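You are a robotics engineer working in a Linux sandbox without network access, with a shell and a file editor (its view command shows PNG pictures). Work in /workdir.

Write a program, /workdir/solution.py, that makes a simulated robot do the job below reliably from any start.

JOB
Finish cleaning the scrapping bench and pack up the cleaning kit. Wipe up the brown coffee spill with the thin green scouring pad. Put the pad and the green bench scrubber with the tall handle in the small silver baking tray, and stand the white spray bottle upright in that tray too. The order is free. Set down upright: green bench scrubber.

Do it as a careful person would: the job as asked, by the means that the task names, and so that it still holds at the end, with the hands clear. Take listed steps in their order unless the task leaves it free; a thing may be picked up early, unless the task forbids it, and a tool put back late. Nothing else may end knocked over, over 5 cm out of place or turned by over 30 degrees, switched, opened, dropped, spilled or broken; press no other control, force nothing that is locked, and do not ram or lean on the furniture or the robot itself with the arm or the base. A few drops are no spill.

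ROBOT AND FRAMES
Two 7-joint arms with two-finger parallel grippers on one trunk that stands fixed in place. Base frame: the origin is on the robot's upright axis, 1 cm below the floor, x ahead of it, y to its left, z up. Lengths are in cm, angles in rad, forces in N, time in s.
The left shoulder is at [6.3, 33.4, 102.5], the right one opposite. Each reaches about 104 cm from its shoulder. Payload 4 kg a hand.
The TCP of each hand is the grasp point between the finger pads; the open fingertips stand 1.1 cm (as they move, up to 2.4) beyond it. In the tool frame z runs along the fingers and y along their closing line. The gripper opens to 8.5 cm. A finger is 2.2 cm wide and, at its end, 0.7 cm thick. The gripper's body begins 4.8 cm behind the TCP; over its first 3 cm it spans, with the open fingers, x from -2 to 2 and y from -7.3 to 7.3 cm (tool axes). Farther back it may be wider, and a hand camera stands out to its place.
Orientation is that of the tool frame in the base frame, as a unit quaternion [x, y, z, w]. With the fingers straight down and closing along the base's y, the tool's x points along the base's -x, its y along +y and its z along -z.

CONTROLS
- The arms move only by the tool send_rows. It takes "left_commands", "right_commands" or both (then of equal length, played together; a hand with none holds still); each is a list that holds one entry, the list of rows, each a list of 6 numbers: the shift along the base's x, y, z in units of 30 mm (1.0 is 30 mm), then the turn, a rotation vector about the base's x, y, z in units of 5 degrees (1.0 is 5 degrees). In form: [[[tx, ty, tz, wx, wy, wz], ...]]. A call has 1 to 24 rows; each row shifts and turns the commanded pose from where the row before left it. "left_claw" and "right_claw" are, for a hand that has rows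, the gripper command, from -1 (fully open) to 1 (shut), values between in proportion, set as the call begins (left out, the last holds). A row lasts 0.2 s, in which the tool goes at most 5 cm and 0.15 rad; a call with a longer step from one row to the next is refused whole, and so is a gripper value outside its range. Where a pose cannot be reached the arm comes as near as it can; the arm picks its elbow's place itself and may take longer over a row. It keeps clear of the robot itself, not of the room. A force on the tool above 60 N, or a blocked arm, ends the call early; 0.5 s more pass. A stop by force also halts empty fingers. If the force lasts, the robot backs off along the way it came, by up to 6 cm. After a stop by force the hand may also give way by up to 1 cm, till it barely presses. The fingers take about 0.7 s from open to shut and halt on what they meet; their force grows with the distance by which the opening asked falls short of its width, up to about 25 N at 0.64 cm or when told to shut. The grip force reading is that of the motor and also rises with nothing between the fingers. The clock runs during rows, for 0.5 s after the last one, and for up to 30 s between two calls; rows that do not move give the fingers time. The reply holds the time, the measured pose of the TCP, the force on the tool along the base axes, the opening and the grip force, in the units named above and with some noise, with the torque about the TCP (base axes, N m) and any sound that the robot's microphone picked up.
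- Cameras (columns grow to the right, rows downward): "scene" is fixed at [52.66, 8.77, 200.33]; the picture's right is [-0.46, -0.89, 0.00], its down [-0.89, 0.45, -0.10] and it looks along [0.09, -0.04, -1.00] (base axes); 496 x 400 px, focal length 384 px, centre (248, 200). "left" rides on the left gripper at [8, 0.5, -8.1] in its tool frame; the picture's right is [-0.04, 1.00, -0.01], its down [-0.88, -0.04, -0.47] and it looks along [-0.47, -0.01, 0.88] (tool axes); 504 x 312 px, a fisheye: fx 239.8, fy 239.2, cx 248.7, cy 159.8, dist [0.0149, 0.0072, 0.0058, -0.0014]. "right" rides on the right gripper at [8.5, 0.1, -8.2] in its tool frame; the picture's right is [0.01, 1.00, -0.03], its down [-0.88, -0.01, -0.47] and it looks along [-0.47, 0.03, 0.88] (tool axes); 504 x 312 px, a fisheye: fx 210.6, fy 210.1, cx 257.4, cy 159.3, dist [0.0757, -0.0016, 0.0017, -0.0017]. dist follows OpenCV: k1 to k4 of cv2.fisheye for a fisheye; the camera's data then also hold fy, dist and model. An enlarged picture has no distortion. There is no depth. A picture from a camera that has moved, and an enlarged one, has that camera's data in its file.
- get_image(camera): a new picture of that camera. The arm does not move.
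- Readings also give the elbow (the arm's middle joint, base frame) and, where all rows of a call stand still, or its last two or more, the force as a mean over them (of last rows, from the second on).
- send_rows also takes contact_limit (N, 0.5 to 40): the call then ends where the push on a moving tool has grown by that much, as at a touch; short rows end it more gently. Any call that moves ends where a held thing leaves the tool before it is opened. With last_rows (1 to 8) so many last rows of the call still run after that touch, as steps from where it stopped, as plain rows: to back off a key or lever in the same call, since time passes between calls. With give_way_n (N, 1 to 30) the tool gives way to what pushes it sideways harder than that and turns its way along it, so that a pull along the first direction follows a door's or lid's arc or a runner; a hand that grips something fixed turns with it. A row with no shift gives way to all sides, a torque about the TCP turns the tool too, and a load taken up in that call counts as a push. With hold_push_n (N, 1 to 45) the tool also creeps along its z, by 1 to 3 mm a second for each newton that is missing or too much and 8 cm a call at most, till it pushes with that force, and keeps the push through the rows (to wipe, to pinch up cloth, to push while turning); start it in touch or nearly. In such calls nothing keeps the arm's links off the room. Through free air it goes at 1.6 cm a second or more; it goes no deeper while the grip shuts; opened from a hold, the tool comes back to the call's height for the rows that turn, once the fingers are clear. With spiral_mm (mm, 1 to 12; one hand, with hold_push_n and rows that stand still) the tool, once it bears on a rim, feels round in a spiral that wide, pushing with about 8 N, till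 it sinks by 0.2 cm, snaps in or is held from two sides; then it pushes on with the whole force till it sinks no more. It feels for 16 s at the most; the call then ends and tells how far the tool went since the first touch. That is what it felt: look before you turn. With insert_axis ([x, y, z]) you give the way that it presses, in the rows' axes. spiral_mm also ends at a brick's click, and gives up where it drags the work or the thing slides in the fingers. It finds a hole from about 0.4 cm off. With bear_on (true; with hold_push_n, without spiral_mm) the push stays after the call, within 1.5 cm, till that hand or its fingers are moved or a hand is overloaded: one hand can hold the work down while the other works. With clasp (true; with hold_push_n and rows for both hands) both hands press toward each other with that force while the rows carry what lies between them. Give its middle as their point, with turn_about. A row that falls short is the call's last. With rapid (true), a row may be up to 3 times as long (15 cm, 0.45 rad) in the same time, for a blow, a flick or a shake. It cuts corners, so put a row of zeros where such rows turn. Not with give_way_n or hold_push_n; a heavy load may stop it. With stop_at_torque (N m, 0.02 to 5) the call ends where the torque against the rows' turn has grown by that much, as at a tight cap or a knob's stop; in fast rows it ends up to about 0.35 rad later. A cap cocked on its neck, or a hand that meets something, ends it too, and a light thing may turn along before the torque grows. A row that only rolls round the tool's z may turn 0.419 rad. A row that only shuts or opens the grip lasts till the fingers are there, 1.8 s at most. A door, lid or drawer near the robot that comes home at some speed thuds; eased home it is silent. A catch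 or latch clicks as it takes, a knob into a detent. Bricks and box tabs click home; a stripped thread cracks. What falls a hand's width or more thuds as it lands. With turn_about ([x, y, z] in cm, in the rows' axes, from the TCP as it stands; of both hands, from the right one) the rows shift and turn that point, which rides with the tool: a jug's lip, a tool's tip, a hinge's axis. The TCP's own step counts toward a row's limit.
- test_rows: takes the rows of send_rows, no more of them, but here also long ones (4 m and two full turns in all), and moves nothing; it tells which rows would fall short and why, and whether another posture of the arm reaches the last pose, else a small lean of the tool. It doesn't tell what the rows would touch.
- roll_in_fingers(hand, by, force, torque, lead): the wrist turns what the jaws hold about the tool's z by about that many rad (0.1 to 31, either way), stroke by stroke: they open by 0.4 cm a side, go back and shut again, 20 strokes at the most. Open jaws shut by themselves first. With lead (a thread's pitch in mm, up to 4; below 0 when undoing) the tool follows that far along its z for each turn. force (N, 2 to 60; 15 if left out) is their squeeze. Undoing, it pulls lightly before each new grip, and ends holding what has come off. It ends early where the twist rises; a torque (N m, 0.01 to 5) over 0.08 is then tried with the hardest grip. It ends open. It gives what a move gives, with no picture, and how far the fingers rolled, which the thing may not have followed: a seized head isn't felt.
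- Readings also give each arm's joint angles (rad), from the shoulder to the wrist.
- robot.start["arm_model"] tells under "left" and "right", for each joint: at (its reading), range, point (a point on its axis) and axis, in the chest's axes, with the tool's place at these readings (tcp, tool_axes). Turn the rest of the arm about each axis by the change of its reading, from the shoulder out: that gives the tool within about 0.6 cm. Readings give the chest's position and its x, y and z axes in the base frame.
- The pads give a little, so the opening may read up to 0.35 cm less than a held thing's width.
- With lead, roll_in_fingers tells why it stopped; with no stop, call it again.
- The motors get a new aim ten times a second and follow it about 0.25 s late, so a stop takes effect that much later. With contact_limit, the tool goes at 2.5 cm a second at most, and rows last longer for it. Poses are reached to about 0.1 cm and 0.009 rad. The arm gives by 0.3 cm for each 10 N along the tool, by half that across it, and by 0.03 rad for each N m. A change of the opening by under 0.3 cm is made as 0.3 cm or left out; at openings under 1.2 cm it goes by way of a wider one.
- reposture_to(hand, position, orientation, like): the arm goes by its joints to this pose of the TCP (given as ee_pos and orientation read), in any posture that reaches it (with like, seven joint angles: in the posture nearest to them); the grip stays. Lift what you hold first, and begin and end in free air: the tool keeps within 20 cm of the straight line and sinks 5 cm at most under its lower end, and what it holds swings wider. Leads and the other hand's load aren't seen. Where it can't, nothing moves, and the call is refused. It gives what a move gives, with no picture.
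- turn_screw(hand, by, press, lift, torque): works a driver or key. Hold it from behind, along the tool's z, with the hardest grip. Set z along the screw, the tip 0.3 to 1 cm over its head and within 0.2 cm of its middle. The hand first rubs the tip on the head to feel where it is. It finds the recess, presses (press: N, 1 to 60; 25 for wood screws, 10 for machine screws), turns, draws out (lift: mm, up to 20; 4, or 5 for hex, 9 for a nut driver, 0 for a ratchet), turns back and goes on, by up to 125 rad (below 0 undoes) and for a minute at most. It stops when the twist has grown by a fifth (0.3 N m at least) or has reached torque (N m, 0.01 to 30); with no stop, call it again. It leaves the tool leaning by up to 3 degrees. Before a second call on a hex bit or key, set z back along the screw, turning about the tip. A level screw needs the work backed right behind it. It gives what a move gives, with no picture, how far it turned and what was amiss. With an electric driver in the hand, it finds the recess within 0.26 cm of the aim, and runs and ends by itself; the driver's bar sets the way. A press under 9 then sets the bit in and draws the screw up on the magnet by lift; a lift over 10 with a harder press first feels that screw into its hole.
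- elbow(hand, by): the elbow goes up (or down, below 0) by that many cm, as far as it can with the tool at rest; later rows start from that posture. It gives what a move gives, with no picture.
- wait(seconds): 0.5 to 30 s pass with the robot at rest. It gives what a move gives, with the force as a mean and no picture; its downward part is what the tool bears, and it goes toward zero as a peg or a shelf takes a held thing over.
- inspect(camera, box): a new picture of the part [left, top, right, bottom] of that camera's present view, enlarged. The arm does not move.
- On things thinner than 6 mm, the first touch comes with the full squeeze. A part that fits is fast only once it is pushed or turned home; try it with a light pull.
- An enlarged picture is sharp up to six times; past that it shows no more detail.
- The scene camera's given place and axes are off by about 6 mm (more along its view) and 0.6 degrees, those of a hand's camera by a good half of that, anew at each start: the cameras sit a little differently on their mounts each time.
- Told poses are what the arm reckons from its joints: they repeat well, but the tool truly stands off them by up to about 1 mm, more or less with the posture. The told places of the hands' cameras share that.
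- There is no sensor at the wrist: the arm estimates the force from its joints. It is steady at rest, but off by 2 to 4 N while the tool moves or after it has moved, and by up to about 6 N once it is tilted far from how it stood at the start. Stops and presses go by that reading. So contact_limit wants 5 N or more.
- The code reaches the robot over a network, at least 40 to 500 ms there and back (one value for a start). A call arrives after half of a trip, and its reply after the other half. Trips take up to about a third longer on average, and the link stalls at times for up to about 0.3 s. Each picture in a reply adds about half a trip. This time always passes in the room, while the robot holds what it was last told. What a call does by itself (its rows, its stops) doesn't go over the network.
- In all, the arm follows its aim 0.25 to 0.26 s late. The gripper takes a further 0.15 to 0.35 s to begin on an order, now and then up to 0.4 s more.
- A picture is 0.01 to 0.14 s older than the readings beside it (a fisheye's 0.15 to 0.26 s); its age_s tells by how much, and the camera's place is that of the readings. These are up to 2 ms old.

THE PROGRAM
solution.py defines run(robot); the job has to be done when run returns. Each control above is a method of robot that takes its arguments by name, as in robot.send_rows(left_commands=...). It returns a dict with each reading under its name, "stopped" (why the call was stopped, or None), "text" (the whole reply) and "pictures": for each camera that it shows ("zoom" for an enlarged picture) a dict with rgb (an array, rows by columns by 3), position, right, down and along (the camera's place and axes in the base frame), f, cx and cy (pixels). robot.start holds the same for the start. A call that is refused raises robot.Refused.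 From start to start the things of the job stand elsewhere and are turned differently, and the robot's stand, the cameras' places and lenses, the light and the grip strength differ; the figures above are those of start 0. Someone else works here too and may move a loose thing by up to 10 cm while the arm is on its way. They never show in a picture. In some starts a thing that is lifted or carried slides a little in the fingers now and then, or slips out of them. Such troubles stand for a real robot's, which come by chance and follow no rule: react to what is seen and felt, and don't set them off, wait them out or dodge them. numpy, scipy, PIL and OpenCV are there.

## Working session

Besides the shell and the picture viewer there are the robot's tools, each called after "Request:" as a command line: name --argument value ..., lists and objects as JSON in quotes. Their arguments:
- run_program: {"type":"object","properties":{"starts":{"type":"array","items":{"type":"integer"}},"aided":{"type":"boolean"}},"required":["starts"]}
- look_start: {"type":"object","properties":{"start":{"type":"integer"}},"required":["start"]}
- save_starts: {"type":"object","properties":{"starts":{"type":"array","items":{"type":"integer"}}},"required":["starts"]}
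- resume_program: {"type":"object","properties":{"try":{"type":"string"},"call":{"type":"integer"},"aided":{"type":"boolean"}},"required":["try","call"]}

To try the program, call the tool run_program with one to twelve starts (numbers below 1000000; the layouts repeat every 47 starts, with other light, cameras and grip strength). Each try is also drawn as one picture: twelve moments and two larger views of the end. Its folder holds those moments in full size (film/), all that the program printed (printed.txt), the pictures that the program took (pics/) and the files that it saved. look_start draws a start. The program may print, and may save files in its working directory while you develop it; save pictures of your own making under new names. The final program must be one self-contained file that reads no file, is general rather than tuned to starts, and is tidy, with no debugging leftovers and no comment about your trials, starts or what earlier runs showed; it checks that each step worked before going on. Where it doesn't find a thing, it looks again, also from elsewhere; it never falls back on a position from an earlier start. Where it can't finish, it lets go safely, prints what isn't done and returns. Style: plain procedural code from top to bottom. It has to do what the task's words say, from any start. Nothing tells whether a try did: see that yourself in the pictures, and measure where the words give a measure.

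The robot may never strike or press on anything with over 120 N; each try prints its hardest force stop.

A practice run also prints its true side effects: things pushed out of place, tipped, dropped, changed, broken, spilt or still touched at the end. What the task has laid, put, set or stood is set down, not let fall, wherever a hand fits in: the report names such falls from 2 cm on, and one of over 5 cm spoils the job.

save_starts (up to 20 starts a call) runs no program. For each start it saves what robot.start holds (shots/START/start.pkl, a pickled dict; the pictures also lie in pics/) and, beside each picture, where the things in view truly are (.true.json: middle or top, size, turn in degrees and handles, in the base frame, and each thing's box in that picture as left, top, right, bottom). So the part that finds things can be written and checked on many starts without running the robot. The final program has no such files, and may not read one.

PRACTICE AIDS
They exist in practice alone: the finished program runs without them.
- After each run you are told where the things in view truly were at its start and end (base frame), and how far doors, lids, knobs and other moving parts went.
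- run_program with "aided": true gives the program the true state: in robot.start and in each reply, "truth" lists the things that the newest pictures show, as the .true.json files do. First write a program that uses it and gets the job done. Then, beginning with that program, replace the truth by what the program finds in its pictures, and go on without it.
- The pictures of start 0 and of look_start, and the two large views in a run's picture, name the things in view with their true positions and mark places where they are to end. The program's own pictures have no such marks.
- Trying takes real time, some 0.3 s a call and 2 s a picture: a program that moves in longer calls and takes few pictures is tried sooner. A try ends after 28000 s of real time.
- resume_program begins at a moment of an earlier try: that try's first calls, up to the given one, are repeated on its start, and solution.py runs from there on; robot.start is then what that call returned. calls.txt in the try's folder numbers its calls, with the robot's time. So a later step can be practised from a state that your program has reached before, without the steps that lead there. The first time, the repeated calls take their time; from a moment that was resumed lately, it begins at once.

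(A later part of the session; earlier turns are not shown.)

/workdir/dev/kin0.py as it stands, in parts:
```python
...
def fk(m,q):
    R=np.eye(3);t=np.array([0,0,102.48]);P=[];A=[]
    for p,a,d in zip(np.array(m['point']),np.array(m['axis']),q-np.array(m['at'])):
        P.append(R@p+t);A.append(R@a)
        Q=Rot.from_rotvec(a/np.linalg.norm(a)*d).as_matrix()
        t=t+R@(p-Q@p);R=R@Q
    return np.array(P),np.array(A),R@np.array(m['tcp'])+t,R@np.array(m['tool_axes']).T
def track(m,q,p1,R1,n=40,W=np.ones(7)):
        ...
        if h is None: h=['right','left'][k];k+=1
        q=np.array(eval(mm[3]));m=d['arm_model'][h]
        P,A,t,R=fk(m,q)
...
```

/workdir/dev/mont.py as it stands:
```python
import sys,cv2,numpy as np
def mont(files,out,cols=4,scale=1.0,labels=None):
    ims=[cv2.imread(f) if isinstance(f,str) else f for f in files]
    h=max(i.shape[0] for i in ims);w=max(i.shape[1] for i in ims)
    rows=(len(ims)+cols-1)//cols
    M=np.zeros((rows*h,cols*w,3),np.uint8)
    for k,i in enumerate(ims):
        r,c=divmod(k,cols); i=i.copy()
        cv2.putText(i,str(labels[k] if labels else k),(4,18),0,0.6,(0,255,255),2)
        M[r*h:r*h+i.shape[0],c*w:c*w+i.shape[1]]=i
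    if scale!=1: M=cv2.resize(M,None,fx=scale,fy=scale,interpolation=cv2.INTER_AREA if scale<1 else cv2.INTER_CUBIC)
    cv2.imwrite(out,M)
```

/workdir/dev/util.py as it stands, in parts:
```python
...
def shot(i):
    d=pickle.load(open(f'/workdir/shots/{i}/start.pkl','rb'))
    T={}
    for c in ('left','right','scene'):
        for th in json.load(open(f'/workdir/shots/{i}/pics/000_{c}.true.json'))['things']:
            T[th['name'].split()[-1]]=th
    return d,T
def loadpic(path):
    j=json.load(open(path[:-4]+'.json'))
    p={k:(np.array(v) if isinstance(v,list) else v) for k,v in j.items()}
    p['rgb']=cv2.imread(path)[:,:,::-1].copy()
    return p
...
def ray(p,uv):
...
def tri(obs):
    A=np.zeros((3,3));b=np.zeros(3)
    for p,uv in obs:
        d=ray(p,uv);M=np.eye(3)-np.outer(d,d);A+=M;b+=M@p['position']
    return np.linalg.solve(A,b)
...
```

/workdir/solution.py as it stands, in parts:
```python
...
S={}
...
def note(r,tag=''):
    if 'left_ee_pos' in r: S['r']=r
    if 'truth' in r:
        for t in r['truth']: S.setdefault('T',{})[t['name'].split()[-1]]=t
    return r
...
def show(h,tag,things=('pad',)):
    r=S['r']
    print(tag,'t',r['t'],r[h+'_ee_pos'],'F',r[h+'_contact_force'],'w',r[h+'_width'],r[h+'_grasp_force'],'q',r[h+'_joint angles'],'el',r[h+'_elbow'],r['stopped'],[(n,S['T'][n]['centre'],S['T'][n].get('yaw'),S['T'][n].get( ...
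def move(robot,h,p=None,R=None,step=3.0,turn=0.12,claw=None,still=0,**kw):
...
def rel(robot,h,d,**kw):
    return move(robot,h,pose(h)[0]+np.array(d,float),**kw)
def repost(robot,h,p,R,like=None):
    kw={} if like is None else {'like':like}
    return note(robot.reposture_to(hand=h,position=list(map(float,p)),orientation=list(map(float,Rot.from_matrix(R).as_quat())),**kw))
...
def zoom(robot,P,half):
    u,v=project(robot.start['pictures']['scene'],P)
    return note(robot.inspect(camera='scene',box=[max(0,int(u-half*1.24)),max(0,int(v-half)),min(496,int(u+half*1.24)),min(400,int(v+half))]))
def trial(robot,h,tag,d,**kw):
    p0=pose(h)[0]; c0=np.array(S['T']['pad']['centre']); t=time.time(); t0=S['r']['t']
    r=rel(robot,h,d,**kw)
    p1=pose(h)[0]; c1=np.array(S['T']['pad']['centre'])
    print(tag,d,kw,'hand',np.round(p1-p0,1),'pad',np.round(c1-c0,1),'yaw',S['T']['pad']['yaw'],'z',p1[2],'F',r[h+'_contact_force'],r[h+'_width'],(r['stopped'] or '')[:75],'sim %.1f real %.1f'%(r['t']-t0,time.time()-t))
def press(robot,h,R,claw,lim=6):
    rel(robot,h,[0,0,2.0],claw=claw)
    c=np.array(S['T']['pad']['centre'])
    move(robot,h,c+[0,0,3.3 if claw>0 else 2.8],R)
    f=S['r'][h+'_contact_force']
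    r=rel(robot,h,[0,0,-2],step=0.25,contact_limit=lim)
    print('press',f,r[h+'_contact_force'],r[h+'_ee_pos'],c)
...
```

View /workdir/dev/m0.png

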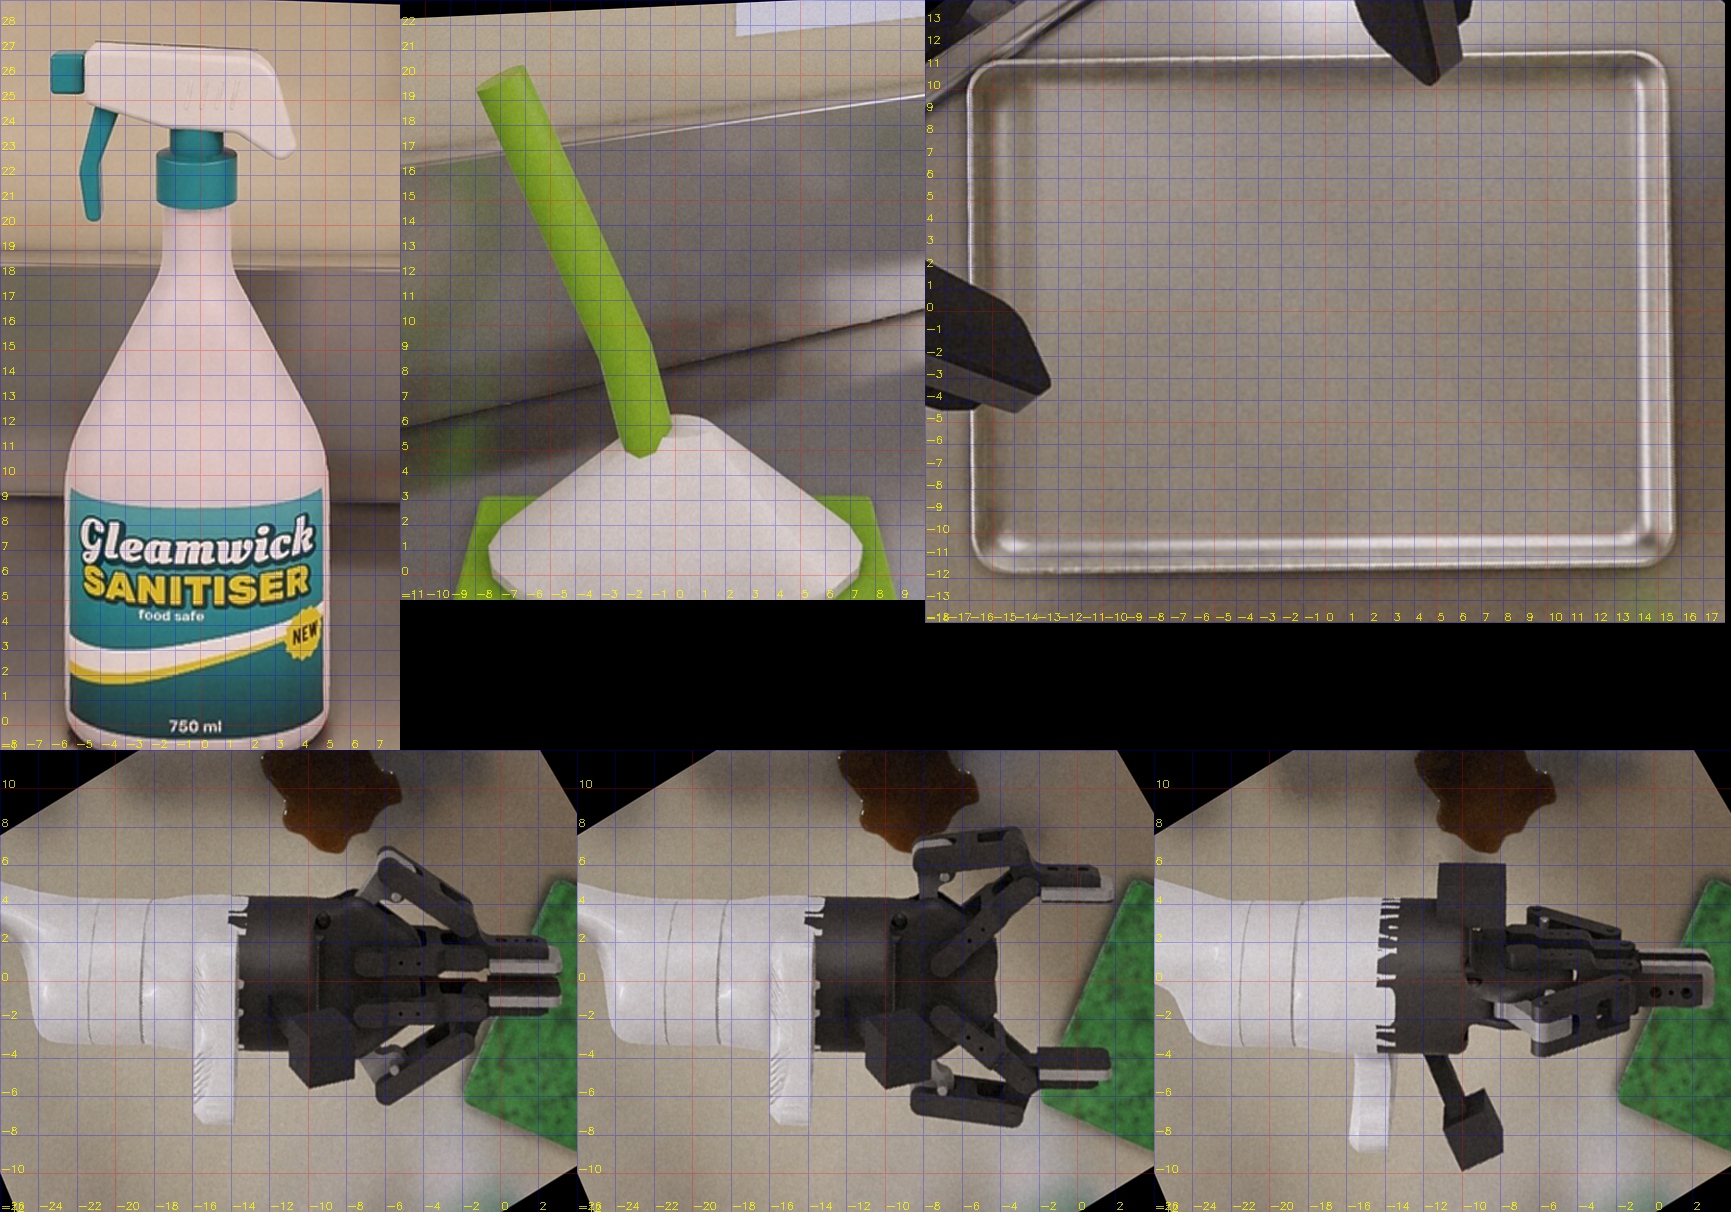

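```bash
cd /workdir/dev; mkdir -p src; cat > src/10_geometry.py <<'E'
# ---------------------------------------------------------------- geometry

def turn(axes, degrees):
    return Rotation.from_euler(axes, degrees, degrees=True).as_matrix()


def frame(position=(0, 0, 0), rotation=np.eye(3)):
    """One 4x4 pose, or a stack of them."""
    position, rotation = np.asarray(position, float), np.asarray(rotation, float)
    pose = np.zeros(np.broadcast_shapes(position.shape[:-1], rotation.shape[:-2]) + (4, 4))
    pose[..., :3, :3], pose[..., :3, 3], pose[..., 3, 3] = rotation, position, 1.0
    return pose


def shifted(pose, by):
    return frame(pose[..., :3, 3] + np.asarray(by, float), pose[..., :3, :3])


def placed(pose, points):
    """Points given in the frame of each pose, in the base frame."""
    return np.asarray(points, float) @ np.swapaxes(pose[..., :3, :3], -1, -2) + pose[..., None, :3, 3]


def heading(degrees):
    angle = np.radians(degrees)
    return np.stack([np.cos(angle), np.sin(angle), 0 * angle], -1)


def bearing(vector):
    return np.degrees(np.arctan2(vector[..., 1], vector[..., 0]))


def wrap(degrees, period=360.0):
    return (degrees + period / 2) % period - period / 2


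def length(vector):
    return np.linalg.norm(vector, axis=-1)


def turn_between(first, second):
    """Rotation vectors, in base axes, that lead from the first poses to the second."""
    change = second[..., :3, :3] @ np.swapaxes(first[..., :3, :3], -1, -2)
    return Rotation.from_matrix(change.reshape(-1, 3, 3)).as_rotvec().reshape(change.shape[:-1])


def between(first, second, steps):
    """Evenly spaced poses after the first, up to and with the second."""
    first, second = np.broadcast_arrays(first, second)
    share = np.arange(1, steps + 1)[:, None] / steps
    turns = turn_between(first, second)[..., None, :] * share
    rotation = Rotation.from_rotvec(turns.reshape(-1, 3)).as_matrix().reshape(turns.shape + (3,))
    start, end = first[..., None, :3, 3], second[..., None, :3, 3]
    return frame(start + share * (end - start), rotation @ first[..., None, :3, :3])


def combinations(*choices):
    """Every combination of the choices, as one flat array for each."""
    return [values.ravel() for values in np.meshgrid(*choices, indexing="ij")]


def aim(azimuth, pitch, roll=0.0):
    """Tool axes: fingers toward azimuth, pitch below level, camera on top at no roll."""
    angles = np.stack(np.broadcast_arrays(azimuth, np.add(pitch, 90.0), np.add(roll, 180.0)), -1)
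    return turn("ZYZ", angles)

E
cat > src/20_arms.py <<'E'
# ---------------------------------------------------------------- arm kinematics

def read_arm(start, hand):
    """The joints of one arm, in the base frame."""
    model = start["arm_model"][hand]
    chest = frame(start["chest position"], Rotation.from_matrix(np.transpose(start["chest axes"])).as_matrix())
    axes = np.array(model["axis"]) @ chest[:3, :3].T
    arm = {"at": np.array(model["at"]), "range": np.array(model["range"]),
           "points": placed(chest, model["point"]), "axes": axes / length(axes)[:, None],
           "tool": chest @ frame(model["tcp"], Rotation.from_matrix(np.transpose(model["tool_axes"])).as_matrix())}
    points, axes, tool = chain(arm, np.zeros(7))
    arm.update(shoulder=points[1], signs=np.sign(axes.sum(1)), straight=tool[:3, :3],
               bones=np.diff([points[1, 2], points[3, 2], points[5, 2], tool[2, 3]]))
    return arm


def chain(arm, joints):
    """Joint places, joint axes and tool pose for each set of joint angles."""
    rotation = np.broadcast_to(np.eye(3), joints.shape[:-1] + (3, 3))
    shift = np.zeros(joints.shape[:-1] + (3,))
    points, axes = [], []
    for index, (point, axis) in enumerate(zip(arm["points"], arm["axes"])):
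        points.append(rotation @ point + shift)
        axes.append(rotation @ axis)
        angle = (joints[..., index] - arm["at"][index])[..., None, None]
        cross = np.cross(np.eye(3), axis)
        rotation = rotation @ (np.eye(3) + np.sin(angle) * cross + (1 - np.cos(angle)) * (cross @ cross))
        shift = points[-1] - rotation @ point
    return np.stack(points, -2), np.stack(axes, -2), frame(shift, rotation) @ arm["tool"]


def settle(arm, joints, goal, rounds):
    """The least joint motion toward the goal poses, and the miss that remains."""
    for count in range(rounds + 1):
        points, axes, tool = chain(arm, joints)
        twist = np.cross(tool[..., :3, :3], goal[..., :3, :3], axis=-2).sum(-1) / 2
        error = np.concatenate([(goal[..., :3, 3] - tool[..., :3, 3]) / 100, twist], -1)
        if count == rounds:
            return joints, 100 * length(error)
        effect = np.concatenate([np.cross(axes, tool[..., None, :3, 3] - points) / 100, axes], -1)
        square = np.swapaxes(effect, -1, -2) @ effect + 2e-5 * np.eye(6)
        step = (effect @ np.linalg.solve(square, error[..., None]))[..., 0]
        joints = joints + step / np.maximum(1.0, np.abs(step).max(-1, keepdims=True) / 0.5)


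def slack(arm, joints, miss):
    """How far the joints are from their ends; below zero where the pose is out of reach."""
    room = np.minimum(joints - arm["range"][:, 0], arm["range"][:, 1] - joints)
    room[..., 3] = np.minimum(room[..., 3], joints[..., 3] - LEAST_ELBOW_BEND)
    room[..., ::2] -= ROLL_JOINT_RESERVE
    return np.where(miss < 0.3, room.min(-1), -1.0)


def posture(arm, goals, swivel=0.0):
    """Joint angles and slack for a stack of poses, the elbow swivelled from its highest place."""
    upper, fore, hand = arm["bones"]
    reach = goals[:, :3, 3] - hand * goals[:, :3, 2] - arm["shoulder"]
    span = length(reach)
    bend = np.arccos(np.clip((span ** 2 - upper ** 2 - fore ** 2) / (2 * upper * fore), -0.95, 0.99))
    lean = np.arccos(reach[:, 2] / span) - np.arctan2(fore * np.sin(bend), upper + fore * np.cos(bend))
    shoulder = (Rotation.from_rotvec(reach * (np.radians(swivel) / span)[:, None])
                * Rotation.from_euler("ZY", np.column_stack([np.radians(bearing(reach)), lean])))
    forearm = (shoulder * Rotation.from_rotvec(bend[:, None] * [0, 1, 0])).as_matrix()
    wrist = np.swapaxes(forearm, 1, 2) @ goals[:, :3, :3] @ arm["straight"].T
    triples = []
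    for m in (shoulder.as_matrix(), wrist):
        one, other = (np.column_stack([np.arctan2(sign * m[:, 1, 2], sign * m[:, 0, 2]),
                                       sign * np.arccos(np.clip(m[:, 2, 2], -1, 1)),
                                       np.arctan2(sign * m[:, 2, 1], -sign * m[:, 2, 0])]) for sign in (1, -1))
        triples.append(np.where((length(one) < length(other))[:, None], one, other))
    joints, miss = settle(arm, np.column_stack([triples[0], bend, triples[1]]) * arm["signs"], goals, 5)
    return joints, slack(arm, joints, miss)


def track(arm, joints, paths):
    """The joint angles that rows along each path lead to, and the least slack on the way."""
    trail, least = [], np.inf
    for index in range(paths.shape[-3]):
        joints, miss = settle(arm, joints, paths[..., index, :, :], 3)
        trail.append(joints)
        least = np.minimum(least, slack(arm, joints, miss))
    return np.stack(trail, -2), least

E
cat > head0.py <<'E'
from scipy.spatial.transform import Rotation
LEAST_ELBOW_BEND=0.15;ROLL_JOINT_RESERVE=0.2
E
cat base0.py head0.py src/10_geometry.py src/20_arms.py > lib0.py; python3 -c "
from lib0 import *
from util import shot
np.set_printoptions(precision=2,suppress=True,linewidth=200)
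d,T=shot(4)
print(np.abs(aim(20,30,40)-tool(20,30,40)).max())
for h in ('left','right'):
    a=read_arm(d,h); print(a['signs'],a['bones'],a['shoulder'])
    for y in (-5,-15,-25):
      for az in (-40,-20,0,20):
        g=frame([[42,y,93.1]]*2,aim(az,0,np.array([90,-90])))
        q,s=posture(a,g)
        if s.max()>0: print(h,y,az,q[0],q[1],s)
t=time.time(); g=frame(np.random.rand(1000,3)*20+[50,-30,100],aim(np.random.rand(1000)*60,50)); q,s=posture(a,g); print(time.time()-t,(s>0).mean())
t=time.time(); qq,s=track(a,q,between(g,g[::-1],20)); print(time.time()-t,(s>0).mean())
from util import *
p=loadpic('../runs/006_start4/pics/031_zoom.png')
for uv in ((0,272),(503,158),(0,222),(503,108)):
    r=ray(p,uv); print(p['position']+r*(92.6-p['position'][2])/r[2])
p=loadpic('../runs/006_start4/pics/035_zoom.png')
for uv in ((0,258),(503,158),(0,212),(503,115),(0,362),(503,258)):
    r=ray(p,uv); print(p['position']+r*(92.6-p['position'][2])/r[2],p['position'])
"
```

```text
2.220446049250313e-16
[-1.  1.  1.  1.  1.  1.  1.] [42.08 31.43 30.95] [  5.98  33.53 102.49]
left -5 -20 [ 1.32  1.05  0.    2.36 -0.99 -1.72  1.35] [ 1.32  1.05  0.    2.36 -0.99 -1.72 -1.79] [0.17 0.17]
left -5 0 [ 1.44  1.02  0.    2.04 -1.44 -1.56  1.65] [ 1.44  1.02  0.    2.04 -1.44 -1.56 -1.49] [0.48 0.48]
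left -5 20 [ 1.43  1.08  0.    1.67  1.38  1.65 -1.19] [ 1.43  1.08  0.    1.67 -1.76 -1.65 -1.19] [0.39 0.39]
left -15 -40 [ 1.16  1.03  0.    2.28 -0.46 -1.73  1.49] [ 1.16  1.03  0.    2.28 -0.46 -1.73 -1.65] [0.25 0.25]
left -15 -20 [ 1.39  1.02  0.    2.05 -1.04 -1.53  1.63] [ 1.39  1.02  0.    2.05 -1.04 -1.53 -1.51] [0.48 0.48]
left -15 0 [ 1.46  1.08  0.    1.7   1.67  1.53 -1.21] [ 1.46  1.08  0.    1.7  -1.47 -1.53 -1.21] [0.51 0.51]
left -15 20 [ 1.45  1.2  -0.    1.26  1.39  1.71 -0.91] [ 1.45  1.2  -0.    1.26 -1.75 -1.71 -0.91] [0.33 0.33]
left -25 -40 [ 1.26  1.03  0.    1.99 -0.56 -1.46  1.64] [ 1.26  1.03  0.    1.99 -0.56 -1.46 -1.5 ] [0.54 0.54]
left -25 -20 [ 1.42  1.07  0.    1.71 -1.1  -1.4   1.88] [ 1.42  1.07  0.    1.71 -1.1  -1.4  -1.26] [0.64 0.64]
left -25 0 [ 1.48  1.19  0.    1.29  1.64  1.52 -0.92] [ 1.48  1.19  0.    1.3  -1.5  -1.52 -0.92] [0.53 0.53]
left -25 20 [ 1.47  1.42 -0.    0.66  1.45  1.79 -0.53] [ 1.47  1.42 -0.    0.67 -1.69 -1.79 -0.53] [0.26 0.26]
[ 1.  1. -1.  1. -1.  1. -1.] [42.08 31.43 30.95] [  5.99 -33.54 102.49]
right -5 -40 [1.32 1.09 0.   1.66 1.16 1.74 1.94] [ 1.32  1.09  0.    1.65  1.16  1.74 -1.21] [0.3 0.3]
right -5 -20 [1.39 1.02 0.   2.01 1.4  1.59 1.67] [ 1.39  1.02  0.    2.01  1.4   1.59 -1.47] [0.46 0.46]
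right -5 0 [1.39 1.05 0.   2.35 1.75 1.61 1.32] [ 1.39  1.05  0.    2.35 -1.39 -1.61  1.32] [0.18 0.18]
right -15 -40 [1.26 1.03 0.   1.99 1.19 1.61 1.69] [ 1.26  1.03  0.    1.99  1.19  1.61 -1.45] [0.43 0.43]
right -15 -20 [1.33 1.04 0.   2.32 1.47 1.54 1.35] [ 1.33  1.04  0.    2.32 -1.68 -1.54  1.35] [0.21 0.21]
right -25 -40 [1.16 1.03 0.   2.29 1.3  1.52 1.4 ] [ 1.16  1.03  0.    2.29  1.3   1.52 -1.74] [0.24 0.24]
0.02382636070251465 1.0
0.21152663230895996 1.0
[45.22  6.32 92.6 ]
[44.12 -6.54 92.6 ]
[46.41  5.94 92.6 ]
[45.31 -6.91 92.6 ]
[45.33  4.23 92.6 ] [ 31.84   1.72 116.07]
[44.33 -8.97 92.6 ] [ 31.84   1.72 116.07]
[46.61  4.05 92.6 ] [ 31.84   1.72 116.07]
[45.63 -9.57 92.6 ] [ 31.84   1.72 116.07]
[42.68  4.59 92.6 ] [ 31.84   1.72 116.07]
[41.61 -7.69 92.6 ] [ 31.84   1.72 116.07]
```

```bash
cd /workdir/dev; cat lib0.py - > ../solution.py <<'E'
def padc(): return np.array(S['T']['pad']['centre'])
def pady(): return S['T']['pad']['yaw']
def run(robot):
    note(robot.start); h='right'
    robot.start['pictures']['scene']=note(robot.get_image(camera='scene'))['pictures']['scene']
    print(list(robot.start))
    press(robot,h,tool(30,65),-1)
    trial(robot,h,'slow',[-5,0,0],step=0.25)
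    move(robot,h,None,tool(0,65),turn=0.04); show(h,'twist -30 slow')
    move(robot,h,pose(h)[0]+[-8,0,0],tool(-30,65),turn=0.04,step=0.5); show(h,'twist -30 with drag')
    press(robot,h,tool(20,80),-1)
    move(robot,h,None,tool(-10,80),turn=0.1); show(h,'twist -30 fast')
    trial(robot,h,'onto',[-12,-1,0],step=0.5,contact_limit=20)
    trial(robot,h,'over',[0,-15,0],step=0.7)
    zoom(robot,[60,-14,93],50)
    press(robot,h,tool(20,80),-1)
    trial(robot,h,'back',[0,15,0],step=0.7,hold_push_n=5)
    trial(robot,h,'over',[0,-15,0],step=0.7,hold_push_n=5)
    zoom(robot,[60,-14,93],50)
    for i in range(4):
        goal=np.array([45.8,-14,0]); d=goal-padc(); d[2]=0; dy=wrap(-5-pady(),180)
        print('todo',d,dy)
        if length(d)<0.5 and abs(dy)<6: break
        press(robot,h,tool(20,80),-1)
        move(robot,h,pose(h)[0]+d*1.1,tool(20+np.clip(dy*1.3,-50,50),80),turn=0.06,step=0.5); show(h,'to edge')
    rel(robot,h,[0,0,8]); show(h,'up')
    robot.get_image(camera=h)
    move(robot,h,[45,-50,120],tool(0,70),step=4.5)
    zoom(robot,[50,-14,93],70)
E
```

```text
(no output)
```

Request:
resume_program --try "004_start4" --call 4 --aided true

```text
start 4: the program ran to its end; ended at 105 s after 38 calls; force stops 0; side effects: none; picture: runs/007_start4/film.png
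truly, at the start (base frame, cm): scouring pad middle [81.5, -12.7, 93.1], turned 112.0 degrees; baking tray middle [65.8, 24.0, 93.6], turned 52.0 degrees; bench scrubber middle [95.6, 23.7, 102.8], turned -118.0 degrees; sanitiser bottle middle [91.4, -30.4, 106.1], turned -92.0 degrees
truly, at the end (base frame, cm): scouring pad middle [45.7, -14.0, 93.1], turned 176.0 degrees; baking tray middle [65.8, 24.0, 93.6], turned 52.0 degrees; bench scrubber middle [95.6, 23.7, 102.8], turned -118.0 degrees; sanitiser bottle middle [91.4, -30.4, 106.1], turned -92.0 degrees
truly, parts that move: sanitiser bottle trigger turns from 0 (shut) to 20 (open) degrees: -0 at the start, -0 to -0 on the way, -0 at the end
 real 13.4
twist -30 slow t 26.6 [76.51, -12.75, 94.74] F [1.1, -1.9, 2.7] w 8.53 0.3 q [0.421, 0.819, 0.188, 1.03, -0.005, 0.89, -0.316] el [34.3, -20.91, 131.21] None [('pad', [76.3, -12.8, 93.0], 110.0, 0)]
twist -30 with drag t 30.6 [68.55, -12.7, 94.79] F [3.8, -0.3, 3.7] w 8.53 0.4 q [0.705, 0.763, 0.457, 1.187, 0.038, 0.981, -0.948] el [28.69, -14.51, 132.69] None [('pad', [70.3, -13.0, 93.0], 90.0, 0)]
press [1.0, -1.3, 0.9] [1.5, -1.1, 2.4] [70.21, -13.02, 94.59] [ 70.2 -13.   93.1]
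twist -30 fast t 38.6 [70.21, -13.03, 94.56] F [2.5, -1.5, 4.4] w 8.53 0.4 q [0.421, 0.848, 0.206, 0.899, -0.077, 1.25, -0.454] el [35.11, -20.61, 130.2] None [('pad', [69.7, -13.0, 93.0], 89.0, 0)]
onto [-12, -1, 0] {'step': 0.5, 'contact_limit': 20} hand [-12.  -1.   0.] pad [-9.6 -0.6  0. ] yaw 89.0 z 94.56 F [4.1, -0.4, 5.5] 8.53  sim 6.5 real 18.3
over [0, -15, 0] {'step': 0.7} hand [ -0. -15.   0.] pad [  0.2 -10.8   0. ] yaw 90.0 z 94.56 F [1.6, 1.7, 5.1] 8.53  sim 5.1 real 14.3
press [2.2, -0.7, 1.3] [1.6, -2.3, 1.2] [60.2, -24.36, 94.64] [ 60.2 -24.5  93.1]
back [0, 15, 0] {'step': 0.7, 'hold_push_n': 5} hand [ 0.  15.  -0.1] pad [ 0.4 10.6  0. ] yaw 90.0 z 94.54 F [1.9, -3.5, 3.3] 8.53  sim 5.2 real 15.1
over [0, -15, 0] {'step': 0.7, 'hold_push_n': 5} hand [  0.1 -14.5  -0. ] pad [ -0.1 -13.3   0. ] yaw 94.0 z 94.5 F [0.8, 3.5, 4.8] 8.68  sim 5.1 real 15.1
todo [-14.7  13.2   0. ] 81.0
press [2.4, -1.3, 0.0] [2.8, -1.8, 3.3] [60.42, -27.36, 94.64] [ 60.5 -27.3  93.1]
to edge t 80.9 [44.18, -12.83, 94.67] F [2.3, -2.0, 1.5] w 8.53 0.2 q [0.168, 0.337, -0.3, 1.827, -0.024, 0.867, 0.789] el [19.59, -31.31, 142.18] None [('pad', [50.8, -16.1, 93.0], 116.0, 0)]
todo [-5.   2.1  0. ] 59.0
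press [3.5, -0.5, 1.9] [2.4, -2.4, 2.3] [50.95, -16.06, 94.59] [ 50.8 -16.1  93.1]
to edge t 90.4 [45.28, -13.83, 94.63] F [2.8, -1.1, 3.2] w 8.53 0.0 q [0.11, 0.358, -0.332, 1.803, -0.014, 0.881, 0.822] el [20.5, -31.99, 142.0] None [('pad', [47.1, -14.0, 93.0], 148.0, 0)]
todo [-1.3  0.   0. ] 27.0
press [1.3, -1.3, -0.4] [2.4, -1.7, 3.8] [47.17, -13.96, 94.61] [ 47.1 -14.   93.1]
to edge t 99.1 [45.71, -13.97, 94.61] F [2.4, -1.7, 4.2] w 8.53 0.2 q [0.159, 0.337, -0.284, 1.831, 0.005, 0.833, 0.541] el [19.62, -31.41, 142.3] None [('pad', [45.8, -14.0, 93.0], 176.0, 0)]
todo [0. 0. 0.] -1.0
up t 100.5 [45.71, -14.08, 102.58] F [3.2, -2.0, -0.2] w 8.53 0.0 q [0.143, 0.25, -0.295, 1.667, -0.019, 1.084, 0.548] el [16.19, -32.1, 143.3] None [('pad', [45.7, -14.0, 93.1], 176.0, 0)]
```

```bash
cd /workdir; D=$(ls -d runs/* | tail -1); head -4 $D/printed.txt | cut -c1-450; cd dev; python3 -c "
from util import *
f=sorted(glob.glob('../$D/pics/*.png'))[-4:]
mont(f,'m0.png',cols=4,scale=0.8,labels=[os.path.basename(x)[:-4] for x in f])"
```

```text
['stopped', 'text', 't', 'left_ee_pos', 'left_orientation', 'left_contact_force', 'left_torque', 'left_width', 'left_grasp_force', 'left_joint angles', 'left_elbow', 'right_ee_pos', 'right_orientation', 'right_contact_force', 'right_torque', 'right_width', 'right_grasp_force', 'right_joint angles', 'right_elbow', 'chest position', 'chest axes', 'taken', 'truth', 'pictures', 'arm_model']
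press [2.9, -0.1, 1.6] [0.9, -1.9, 3.0] [81.55, -12.72, 94.78] [ 81.5 -12.7  93.1]
slow [-5, 0, 0] {'step': 0.25} hand [-5. -0. -0.] pad [-4.9  0.   0. ] yaw 112.0 z 94.74 F [3.1, -0.7, 3.6] 8.53  sim 4.8 real 13.4
twist -30 slow t 26.6 [76.51, -12.75, 94.74] F [1.1, -1.9, 2.7] w 8.53 0.3 q [0.421, 0.819, 0.188, 1.03, -0.005, 0.89, -0.316] el [34.3, -20.91, 131.21] None [('pad', [76.3, -12.8, 93.0], 110.0, 0)]
```

View /workdir/dev/m0.png

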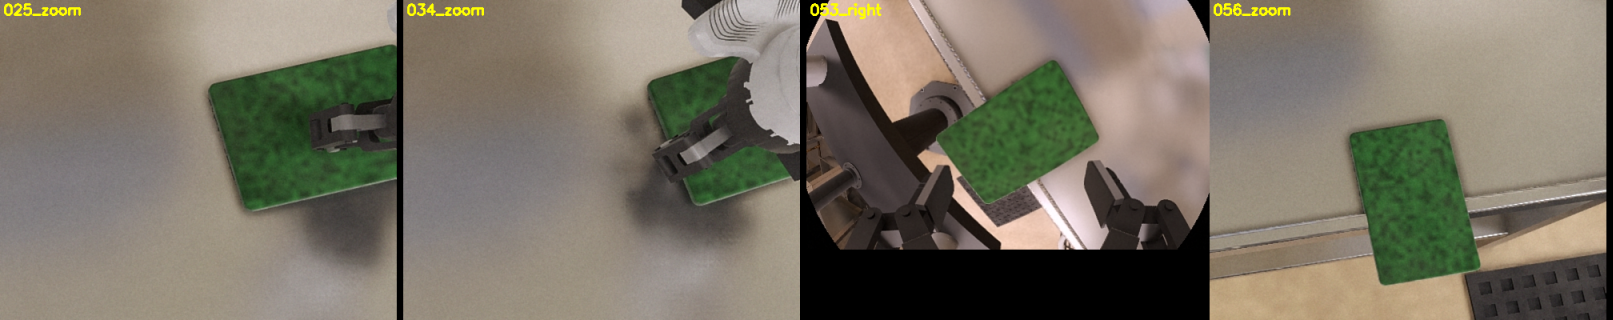

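```bash
cd /workdir/dev; cat >> lib0.py <<'E'
def go(robot,h,T,sw=0):
    a=read_arm(robot.start,h); q,s=posture(a,T[None],sw); t0=S['r']['t']; q0=np.array(S['r'][h+'_joint angles']); p0=pose(h)[0]
    repost(robot,h,T[:3,3],T[:3,:3],like=q[0].tolist())
    print('go dq',np.round(q[0]-q0,2),'dist',round(length(T[:3,3]-p0)),'dt',round(S['r']['t']-t0,1),'qerr',np.abs(q[0]-S['r'][h+'_joint angles']).max().round(2),S['r']['stopped'])
def path(robot,h,poses,**kw):
    cur=frame(*pose(h)); rows=[]
    for T in poses:
        rows.append(np.r_[(T[:3,3]-cur[:3,3])/3,np.degrees(turn_between(cur,T))/5].tolist()); cur=T
    return note(robot.send_rows(**{h+'_commands':[rows]},**kw))
def show(h,tag,things=('pad',)):
    r=S['r']
    print(tag,'t',r['t'],r[h+'_ee_pos'],'F',r[h+'_contact_force'],'w',r[h+'_width'],r[h+'_grasp_force'],(r['stopped'] or '')[:70],[(S['T'][n]['centre'],S['T'][n].get('yaw'),S['T'][n].get('tilt')) for n in things if n in S.get('T',{})])
E
cat lib0.py - > ../solution.py <<'E'
def run(robot):
    note(robot.start); h='left'
    robot.start['pictures']['scene']=note(robot.get_image(camera='scene'))['pictures']['scene']
    move(robot,h,None,aim(0,90,-90),turn=0.3); print(S['r']['t'],S['r']['left_joint angles'])
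    G=frame([39.4,-13.55,93.1],aim(-4,0,90))
    go(robot,h,shifted(G,[-7,0.5,15]))
    go(robot,h,shifted(G,[-7,0.5,0]))
    go(robot,'right',frame([48,0,112],aim(52,10)))
    robot.get_image(camera=h)
    move(robot,h,G[:3,3],step=1,claw=0.1); show(h,'in')
    move(robot,h,claw=1); show(h,'shut')
    robot.get_image(camera=h)
    rel(robot,h,[0,0,10]); show(h,'lift')
    tray=frame([65.8,24,92.75],turn('z',52))
    far=placed(tray,[[7.5,-7.5,0]])[0]; d=heading(-38); up=np.array([0,0,1.])
    R=aim(-38,50,90); z=R[:,2]; n=np.sin(np.radians(50))*d+np.cos(np.radians(50))*up
    tcp=far+0.45*n-13.8*z
    go(robot,h,frame([40,10,112],aim(-20,30,90)))
    go(robot,h,frame(tcp+[0,0,5],R)); show(h,'over',('pad','tray'))
    robot.get_image(camera=h)
    move(robot,h,tcp+[0,0,0.3],step=1); show(h,'down',('pad','tray'))
    robot.get_image(camera='right')
    w=4.0
    move(robot,h,tcp+(w-0.9)/2*n,step=0.3,claw=1-2*w/8.5); show(h,'open',('pad','tray'))
    def at(theta,phi):
        R=aim(-38,phi,90); z=R[:,2]; n=np.sin(np.radians(phi))*d+np.cos(np.radians(phi))*up
        near=far+15*(-np.cos(np.radians(theta))*d+np.sin(np.radians(theta))*up)
        under=np.interp(theta,[7,50],[1.3,3.4])
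        return frame(near+under*z-2.2*z+w/2*n,R)
    path(robot,h,[at(t,50) for t in np.linspace(50,28,7)[1:]]); show(h,'half',('pad','tray'))
    robot.get_image(camera='right')
    path(robot,h,[at(t,np.interp(t,[7,28],[60,50])) for t in np.linspace(28,7,8)[1:]]); show(h,'low',('pad','tray'))
    robot.get_image(camera='right')
    rel(robot,h,-1.5*d,step=0.3); show(h,'back',('pad','tray'))
    robot.get_image(camera='right')
    rel(robot,h,[0,0,8]); show(h,'up',('pad','tray'))
    robot.get_image(camera=h)
E
```

```text
(no output)
```

Request:
resume_program --try "007_start4" --call 38 --aided true

```text
start 4: the program crashed; ended at 105 s after 3 calls; force stops 0; side effects: scouring pad is still touched; picture: runs/008_start4/film.png
truly, at the start (base frame, cm): scouring pad middle [81.5, -12.7, 93.1], turned 112.0 degrees; baking tray middle [65.8, 24.0, 93.6], turned 52.0 degrees; bench scrubber middle [95.6, 23.7, 102.8], turned -118.0 degrees; sanitiser bottle middle [91.4, -30.4, 106.1], turned -92.0 degrees
truly, at the end (base frame, cm): scouring pad middle [45.8, -14.0, 93.0], turned 176.0 degrees; baking tray middle [65.8, 24.0, 93.6], turned 52.0 degrees; bench scrubber middle [95.6, 23.7, 102.8], turned -118.0 degrees; sanitiser bottle middle [91.4, -30.4, 106.1], turned -92.0 degrees
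truly, parts that move: sanitiser bottle trigger turns from 0 (shut) to 20 (open) degrees: -0 at the start, -0 to -0 on the way, -0 at the end
104.7 [2.557, -0.695, 0.942, 1.45, 0.621, 2.053, 3.06]
Traceback (most recent call last):
  File "solution.py", line 235, in run
    go(robot,h,shifted(G,[-7,0.5,15]))
    ~~^^^^^^^^^^^^^^^^^^^^^^^^^^^^^^^^
  File "solution.py", line 220, in go
    repost(robot,h,T[:3,3],T[:3,:3],like=q[0].tolist())
    ~~~~~~^^^^^^^^^^^^^^^^^^^^^^^^^^^^^^^^^^^^^^^^^^^^^
  File "solution.py", line 34, in repost
    return note(robot.reposture_to(hand=h,position=list(map(float,p)),orientation=list(map(float,Rot.from_matrix(R).as_quat())),**kw))
                ~~~~~~~~~~~~~~~~~~^^^^^^^^^^^^^^^^^^^^^^^^^^^^^^^^^^^^^^^^^^^^^^^^^^^^^^^^^^^^^^^^^^^^^^^^^^^^^^^^^^^^^^^^^^^^^^^^^^^
Refused: it found no way there; nothing moved
```

```bash
cd /workdir; D=$(ls -d runs/* | tail -1); head -4 $D/printed.txt | cut -c1-450; cd dev; python3 -c "
from util import *
f=sorted(glob.glob('../$D/pics/*.png'))[-8:]
mont(f,'m0.png',cols=4,scale=0.9,labels=[os.path.basename(x)[:-4] for x in f])"
```

```text
104.7 [2.557, -0.695, 0.942, 1.45, 0.621, 2.053, 3.06]
Traceback (most recent call last):
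```

View /workdir/dev/m0.png

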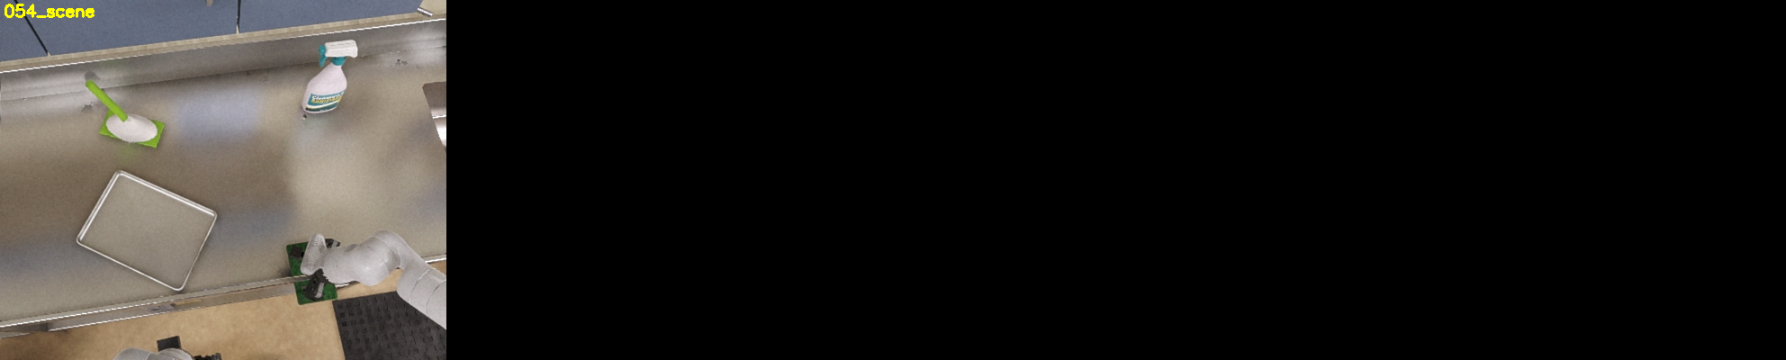

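```bash
cd /workdir; python3 - <<'E'
s=open('solution.py').read()
s=s.replace("    move(robot,h,None,aim(0,90,-90),turn=0.3);","    rel(robot,'right',[0,0,8]); move(robot,'right',[45,-50,120],tool(0,70),step=4.5); print(S['r']['t'])\n    move(robot,h,None,aim(0,90,90),turn=0.3);")
s=s.replace("    go(robot,'right',frame([48,0,112],aim(52,10)))\n","")
s=s.replace("    robot.get_image(camera=h)\n    move(robot,h,tcp+[0,0,0.3]","    robot.get_image(camera=h); go(robot,'right',frame([52,5,110],aim(52,15)))\n    move(robot,h,tcp+[0,0,0.3]")
open('solution.py','w').write(s)
E
```

```text
(no output)
```

Request:
resume_program --try "007_start4" --call 38 --aided true

```text
start 4: the program crashed; ended at 107 s after 5 calls; force stops 0; side effects: none; picture: runs/009_start4/film.png
truly, at the start (base frame, cm): scouring pad middle [81.5, -12.7, 93.1], turned 112.0 degrees; baking tray middle [65.8, 24.0, 93.6], turned 52.0 degrees; bench scrubber middle [95.6, 23.7, 102.8], turned -118.0 degrees; sanitiser bottle middle [91.4, -30.4, 106.1], turned -92.0 degrees
truly, at the end (base frame, cm): scouring pad middle [45.8, -14.0, 93.1], turned 176.0 degrees; baking tray middle [65.8, 24.0, 93.6], turned 52.0 degrees; bench scrubber middle [95.6, 23.7, 102.8], turned -118.0 degrees; sanitiser bottle middle [91.4, -30.4, 106.1], turned -92.0 degrees
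104.1
106.5 [0.442, -0.035, -0.031, 1.424, 0.002, 1.751, 1.091]
Traceback (most recent call last):
  File "solution.py", line 236, in run
    go(robot,h,shifted(G,[-7,0.5,15]))
    ~~^^^^^^^^^^^^^^^^^^^^^^^^^^^^^^^^
  File "solution.py", line 220, in go
    repost(robot,h,T[:3,3],T[:3,:3],like=q[0].tolist())
    ~~~~~~^^^^^^^^^^^^^^^^^^^^^^^^^^^^^^^^^^^^^^^^^^^^^
  File "solution.py", line 34, in repost
    return note(robot.reposture_to(hand=h,position=list(map(float,p)),orientation=list(map(float,Rot.from_matrix(R).as_quat())),**kw))
                ~~~~~~~~~~~~~~~~~~^^^^^^^^^^^^^^^^^^^^^^^^^^^^^^^^^^^^^^^^^^^^^^^^^^^^^^^^^^^^^^^^^^^^^^^^^^^^^^^^^^^^^^^^^^^^^^^^^^^
Refused: it found no way there; nothing moved
```

```bash
cd /workdir; D=$(ls -d runs/* | tail -1); head -4 $D/printed.txt | cut -c1-450; cd dev; python3 -c "
from util import *
f=sorted(glob.glob('../$D/pics/*.png'))[-8:]
mont(f,'m0.png',cols=4,scale=0.9,labels=[os.path.basename(x)[:-4] for x in f])"
```

```text
104.1
106.5 [0.442, -0.035, -0.031, 1.424, 0.002, 1.751, 1.091]
Traceback (most recent call last):
```

View /workdir/dev/m0.png

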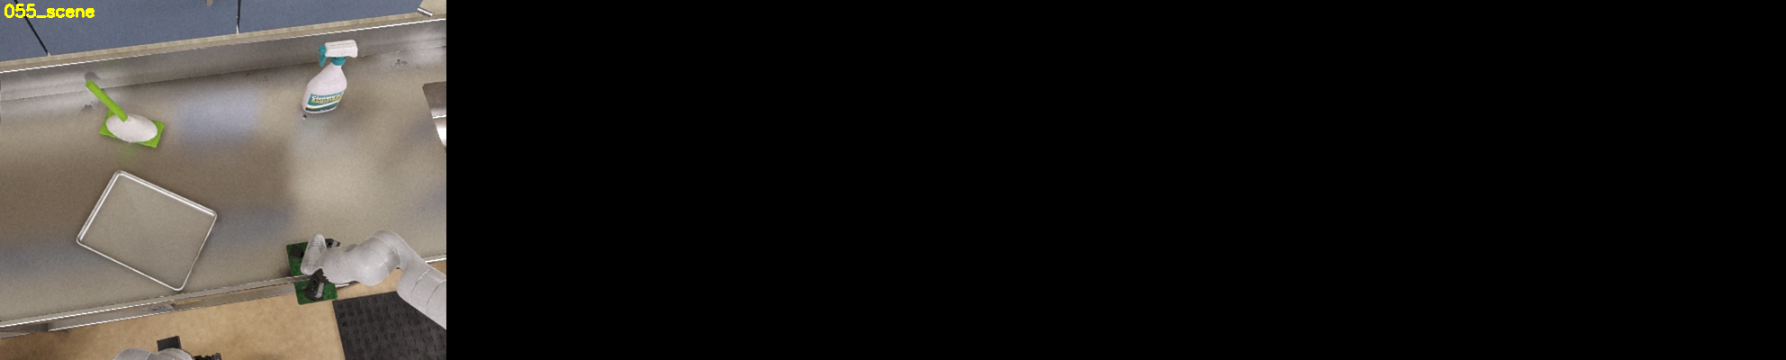

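```bash
cd /workdir/dev; python3 -c "
from lib0 import *
from util import *
np.set_printoptions(precision=2,suppress=True,linewidth=200)
P={i:shot(i)[0]['pictures'] for i in (0,12,18,19)}
print('pole foot',tri([(P[0]['scene'],(352,391)),(P[19]['scene'],(46,341)),(P[18]['scene'],(388,392))]))
print('beam corner',tri([(P[12]['scene'],(346,190)),(P[0]['right'],(130,25)),(P[0]['left'],(22,52))]))
d,T=shot(4);a=read_arm(d,'left')
G=frame([32.4,-13.05,108.1],aim(-4,0,90));q,s=posture(a,G[None]);q0=np.array([0.442, -0.035, -0.031, 1.424, 0.002, 1.751, 1.091])
print(q,s)
for u in np.linspace(0,1,6):
    p,_,t=chain(a,q0+u*(q[0]-q0)); print(p[3],p[5],t[:3,3])
mont([cv2.resize(cv2.imread(f'../shots/{i}/pics/000_scene.png'),None,fx=1.3,fy=1.3) for i in (12,16,19)],'m0.png',cols=3)
"
```

```text
pole foot [ 20.59  -2.03 133.13]
beam corner [ 16.24 -47.86  70.81]
[[ 1.67  0.7  -0.    1.87  1.55  1.59 -1.  ]] [0.46]
[  4.87  34.12 144.54] [ 32.09  19.46 150.23] [ 32.18  19.51 119.28]
[  9.97  30.43 144.3 ] [ 33.3    9.42 142.58] [ 34.72  20.44 113.7 ]
[ 12.85  24.63 143.15] [ 29.78  -0.27 134.12] [ 38.08  18.64 111.07]
[ 12.86  17.79 141.12] [ 22.27  -7.67 125.27] [ 40.86  12.14 110.45]
[  9.76  11.14 138.25] [ 12.24 -11.4  116.47] [ 40.     0.72 110.11]
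[  3.83   5.88 134.59] [  1.52 -10.9  108.1 ] [ 32.4  -13.05 108.1 ]
```

View /workdir/dev/m0.png

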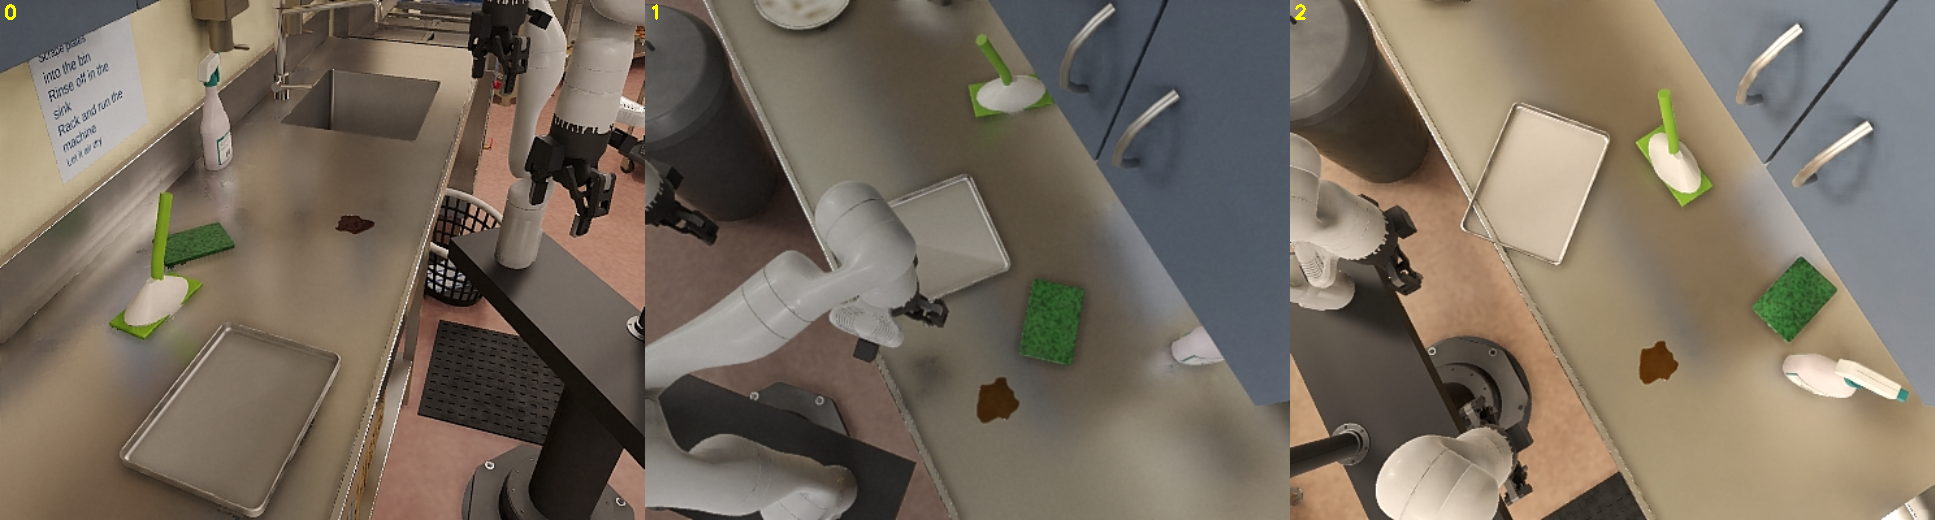

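```bash
cd /workdir; python3 - <<'E'
s=open('solution.py').read()
s=s.replace("    rel(robot,'right',[0,0,8]); move(robot,'right',[45,-50,120],tool(0,70),step=4.5); print(S['r']['t'])\n",
"""    p,R=pose('right')
    move(robot,'right',p+[4,0,0],turn('z',-15)@R,step=0.25); show('right','tw 4cm 15deg 1.25cm/s')
    move(robot,'right',p+[4,-5,0],turn('z',-30)@R,step=0.32); show('right','tw 5cm 15deg 1.6cm/s')
    move(robot,'right',p+[0,-5,0],turn('z',-36)@R,step=0.37); show('right','tw 4cm 6deg 1.85cm/s')
    rel(robot,'right',[0,0,8]); move(robot,'right',[45,-50,120],tool(0,70),step=4.5); print(S['r']['t'])
    move(robot,'right',[30,-42,120],tool(-55,115),step=4.5); robot.get_image(camera='right')
    move(robot,'right',[45,-50,120],tool(0,70),step=4.5)
""")
s=s.replace("G=frame([39.4,-13.55,93.1],aim(-4,0,90))","az=wrap(S['T']['pad']['yaw'],180); G=frame(np.array(S['T']['pad']['centre'])-6.5*heading(az),aim(az,0,90))")
s=s.replace("shifted(G,[-7,0.5,15])","shifted(G,[0,0,15]-6*heading(az))").replace("shifted(G,[-7,0.5,0])","shifted(G,-6*heading(az))").replace("13.8*z","14.0*z")
open('solution.py','w').write(s)
E
```

```text
(no output)
```

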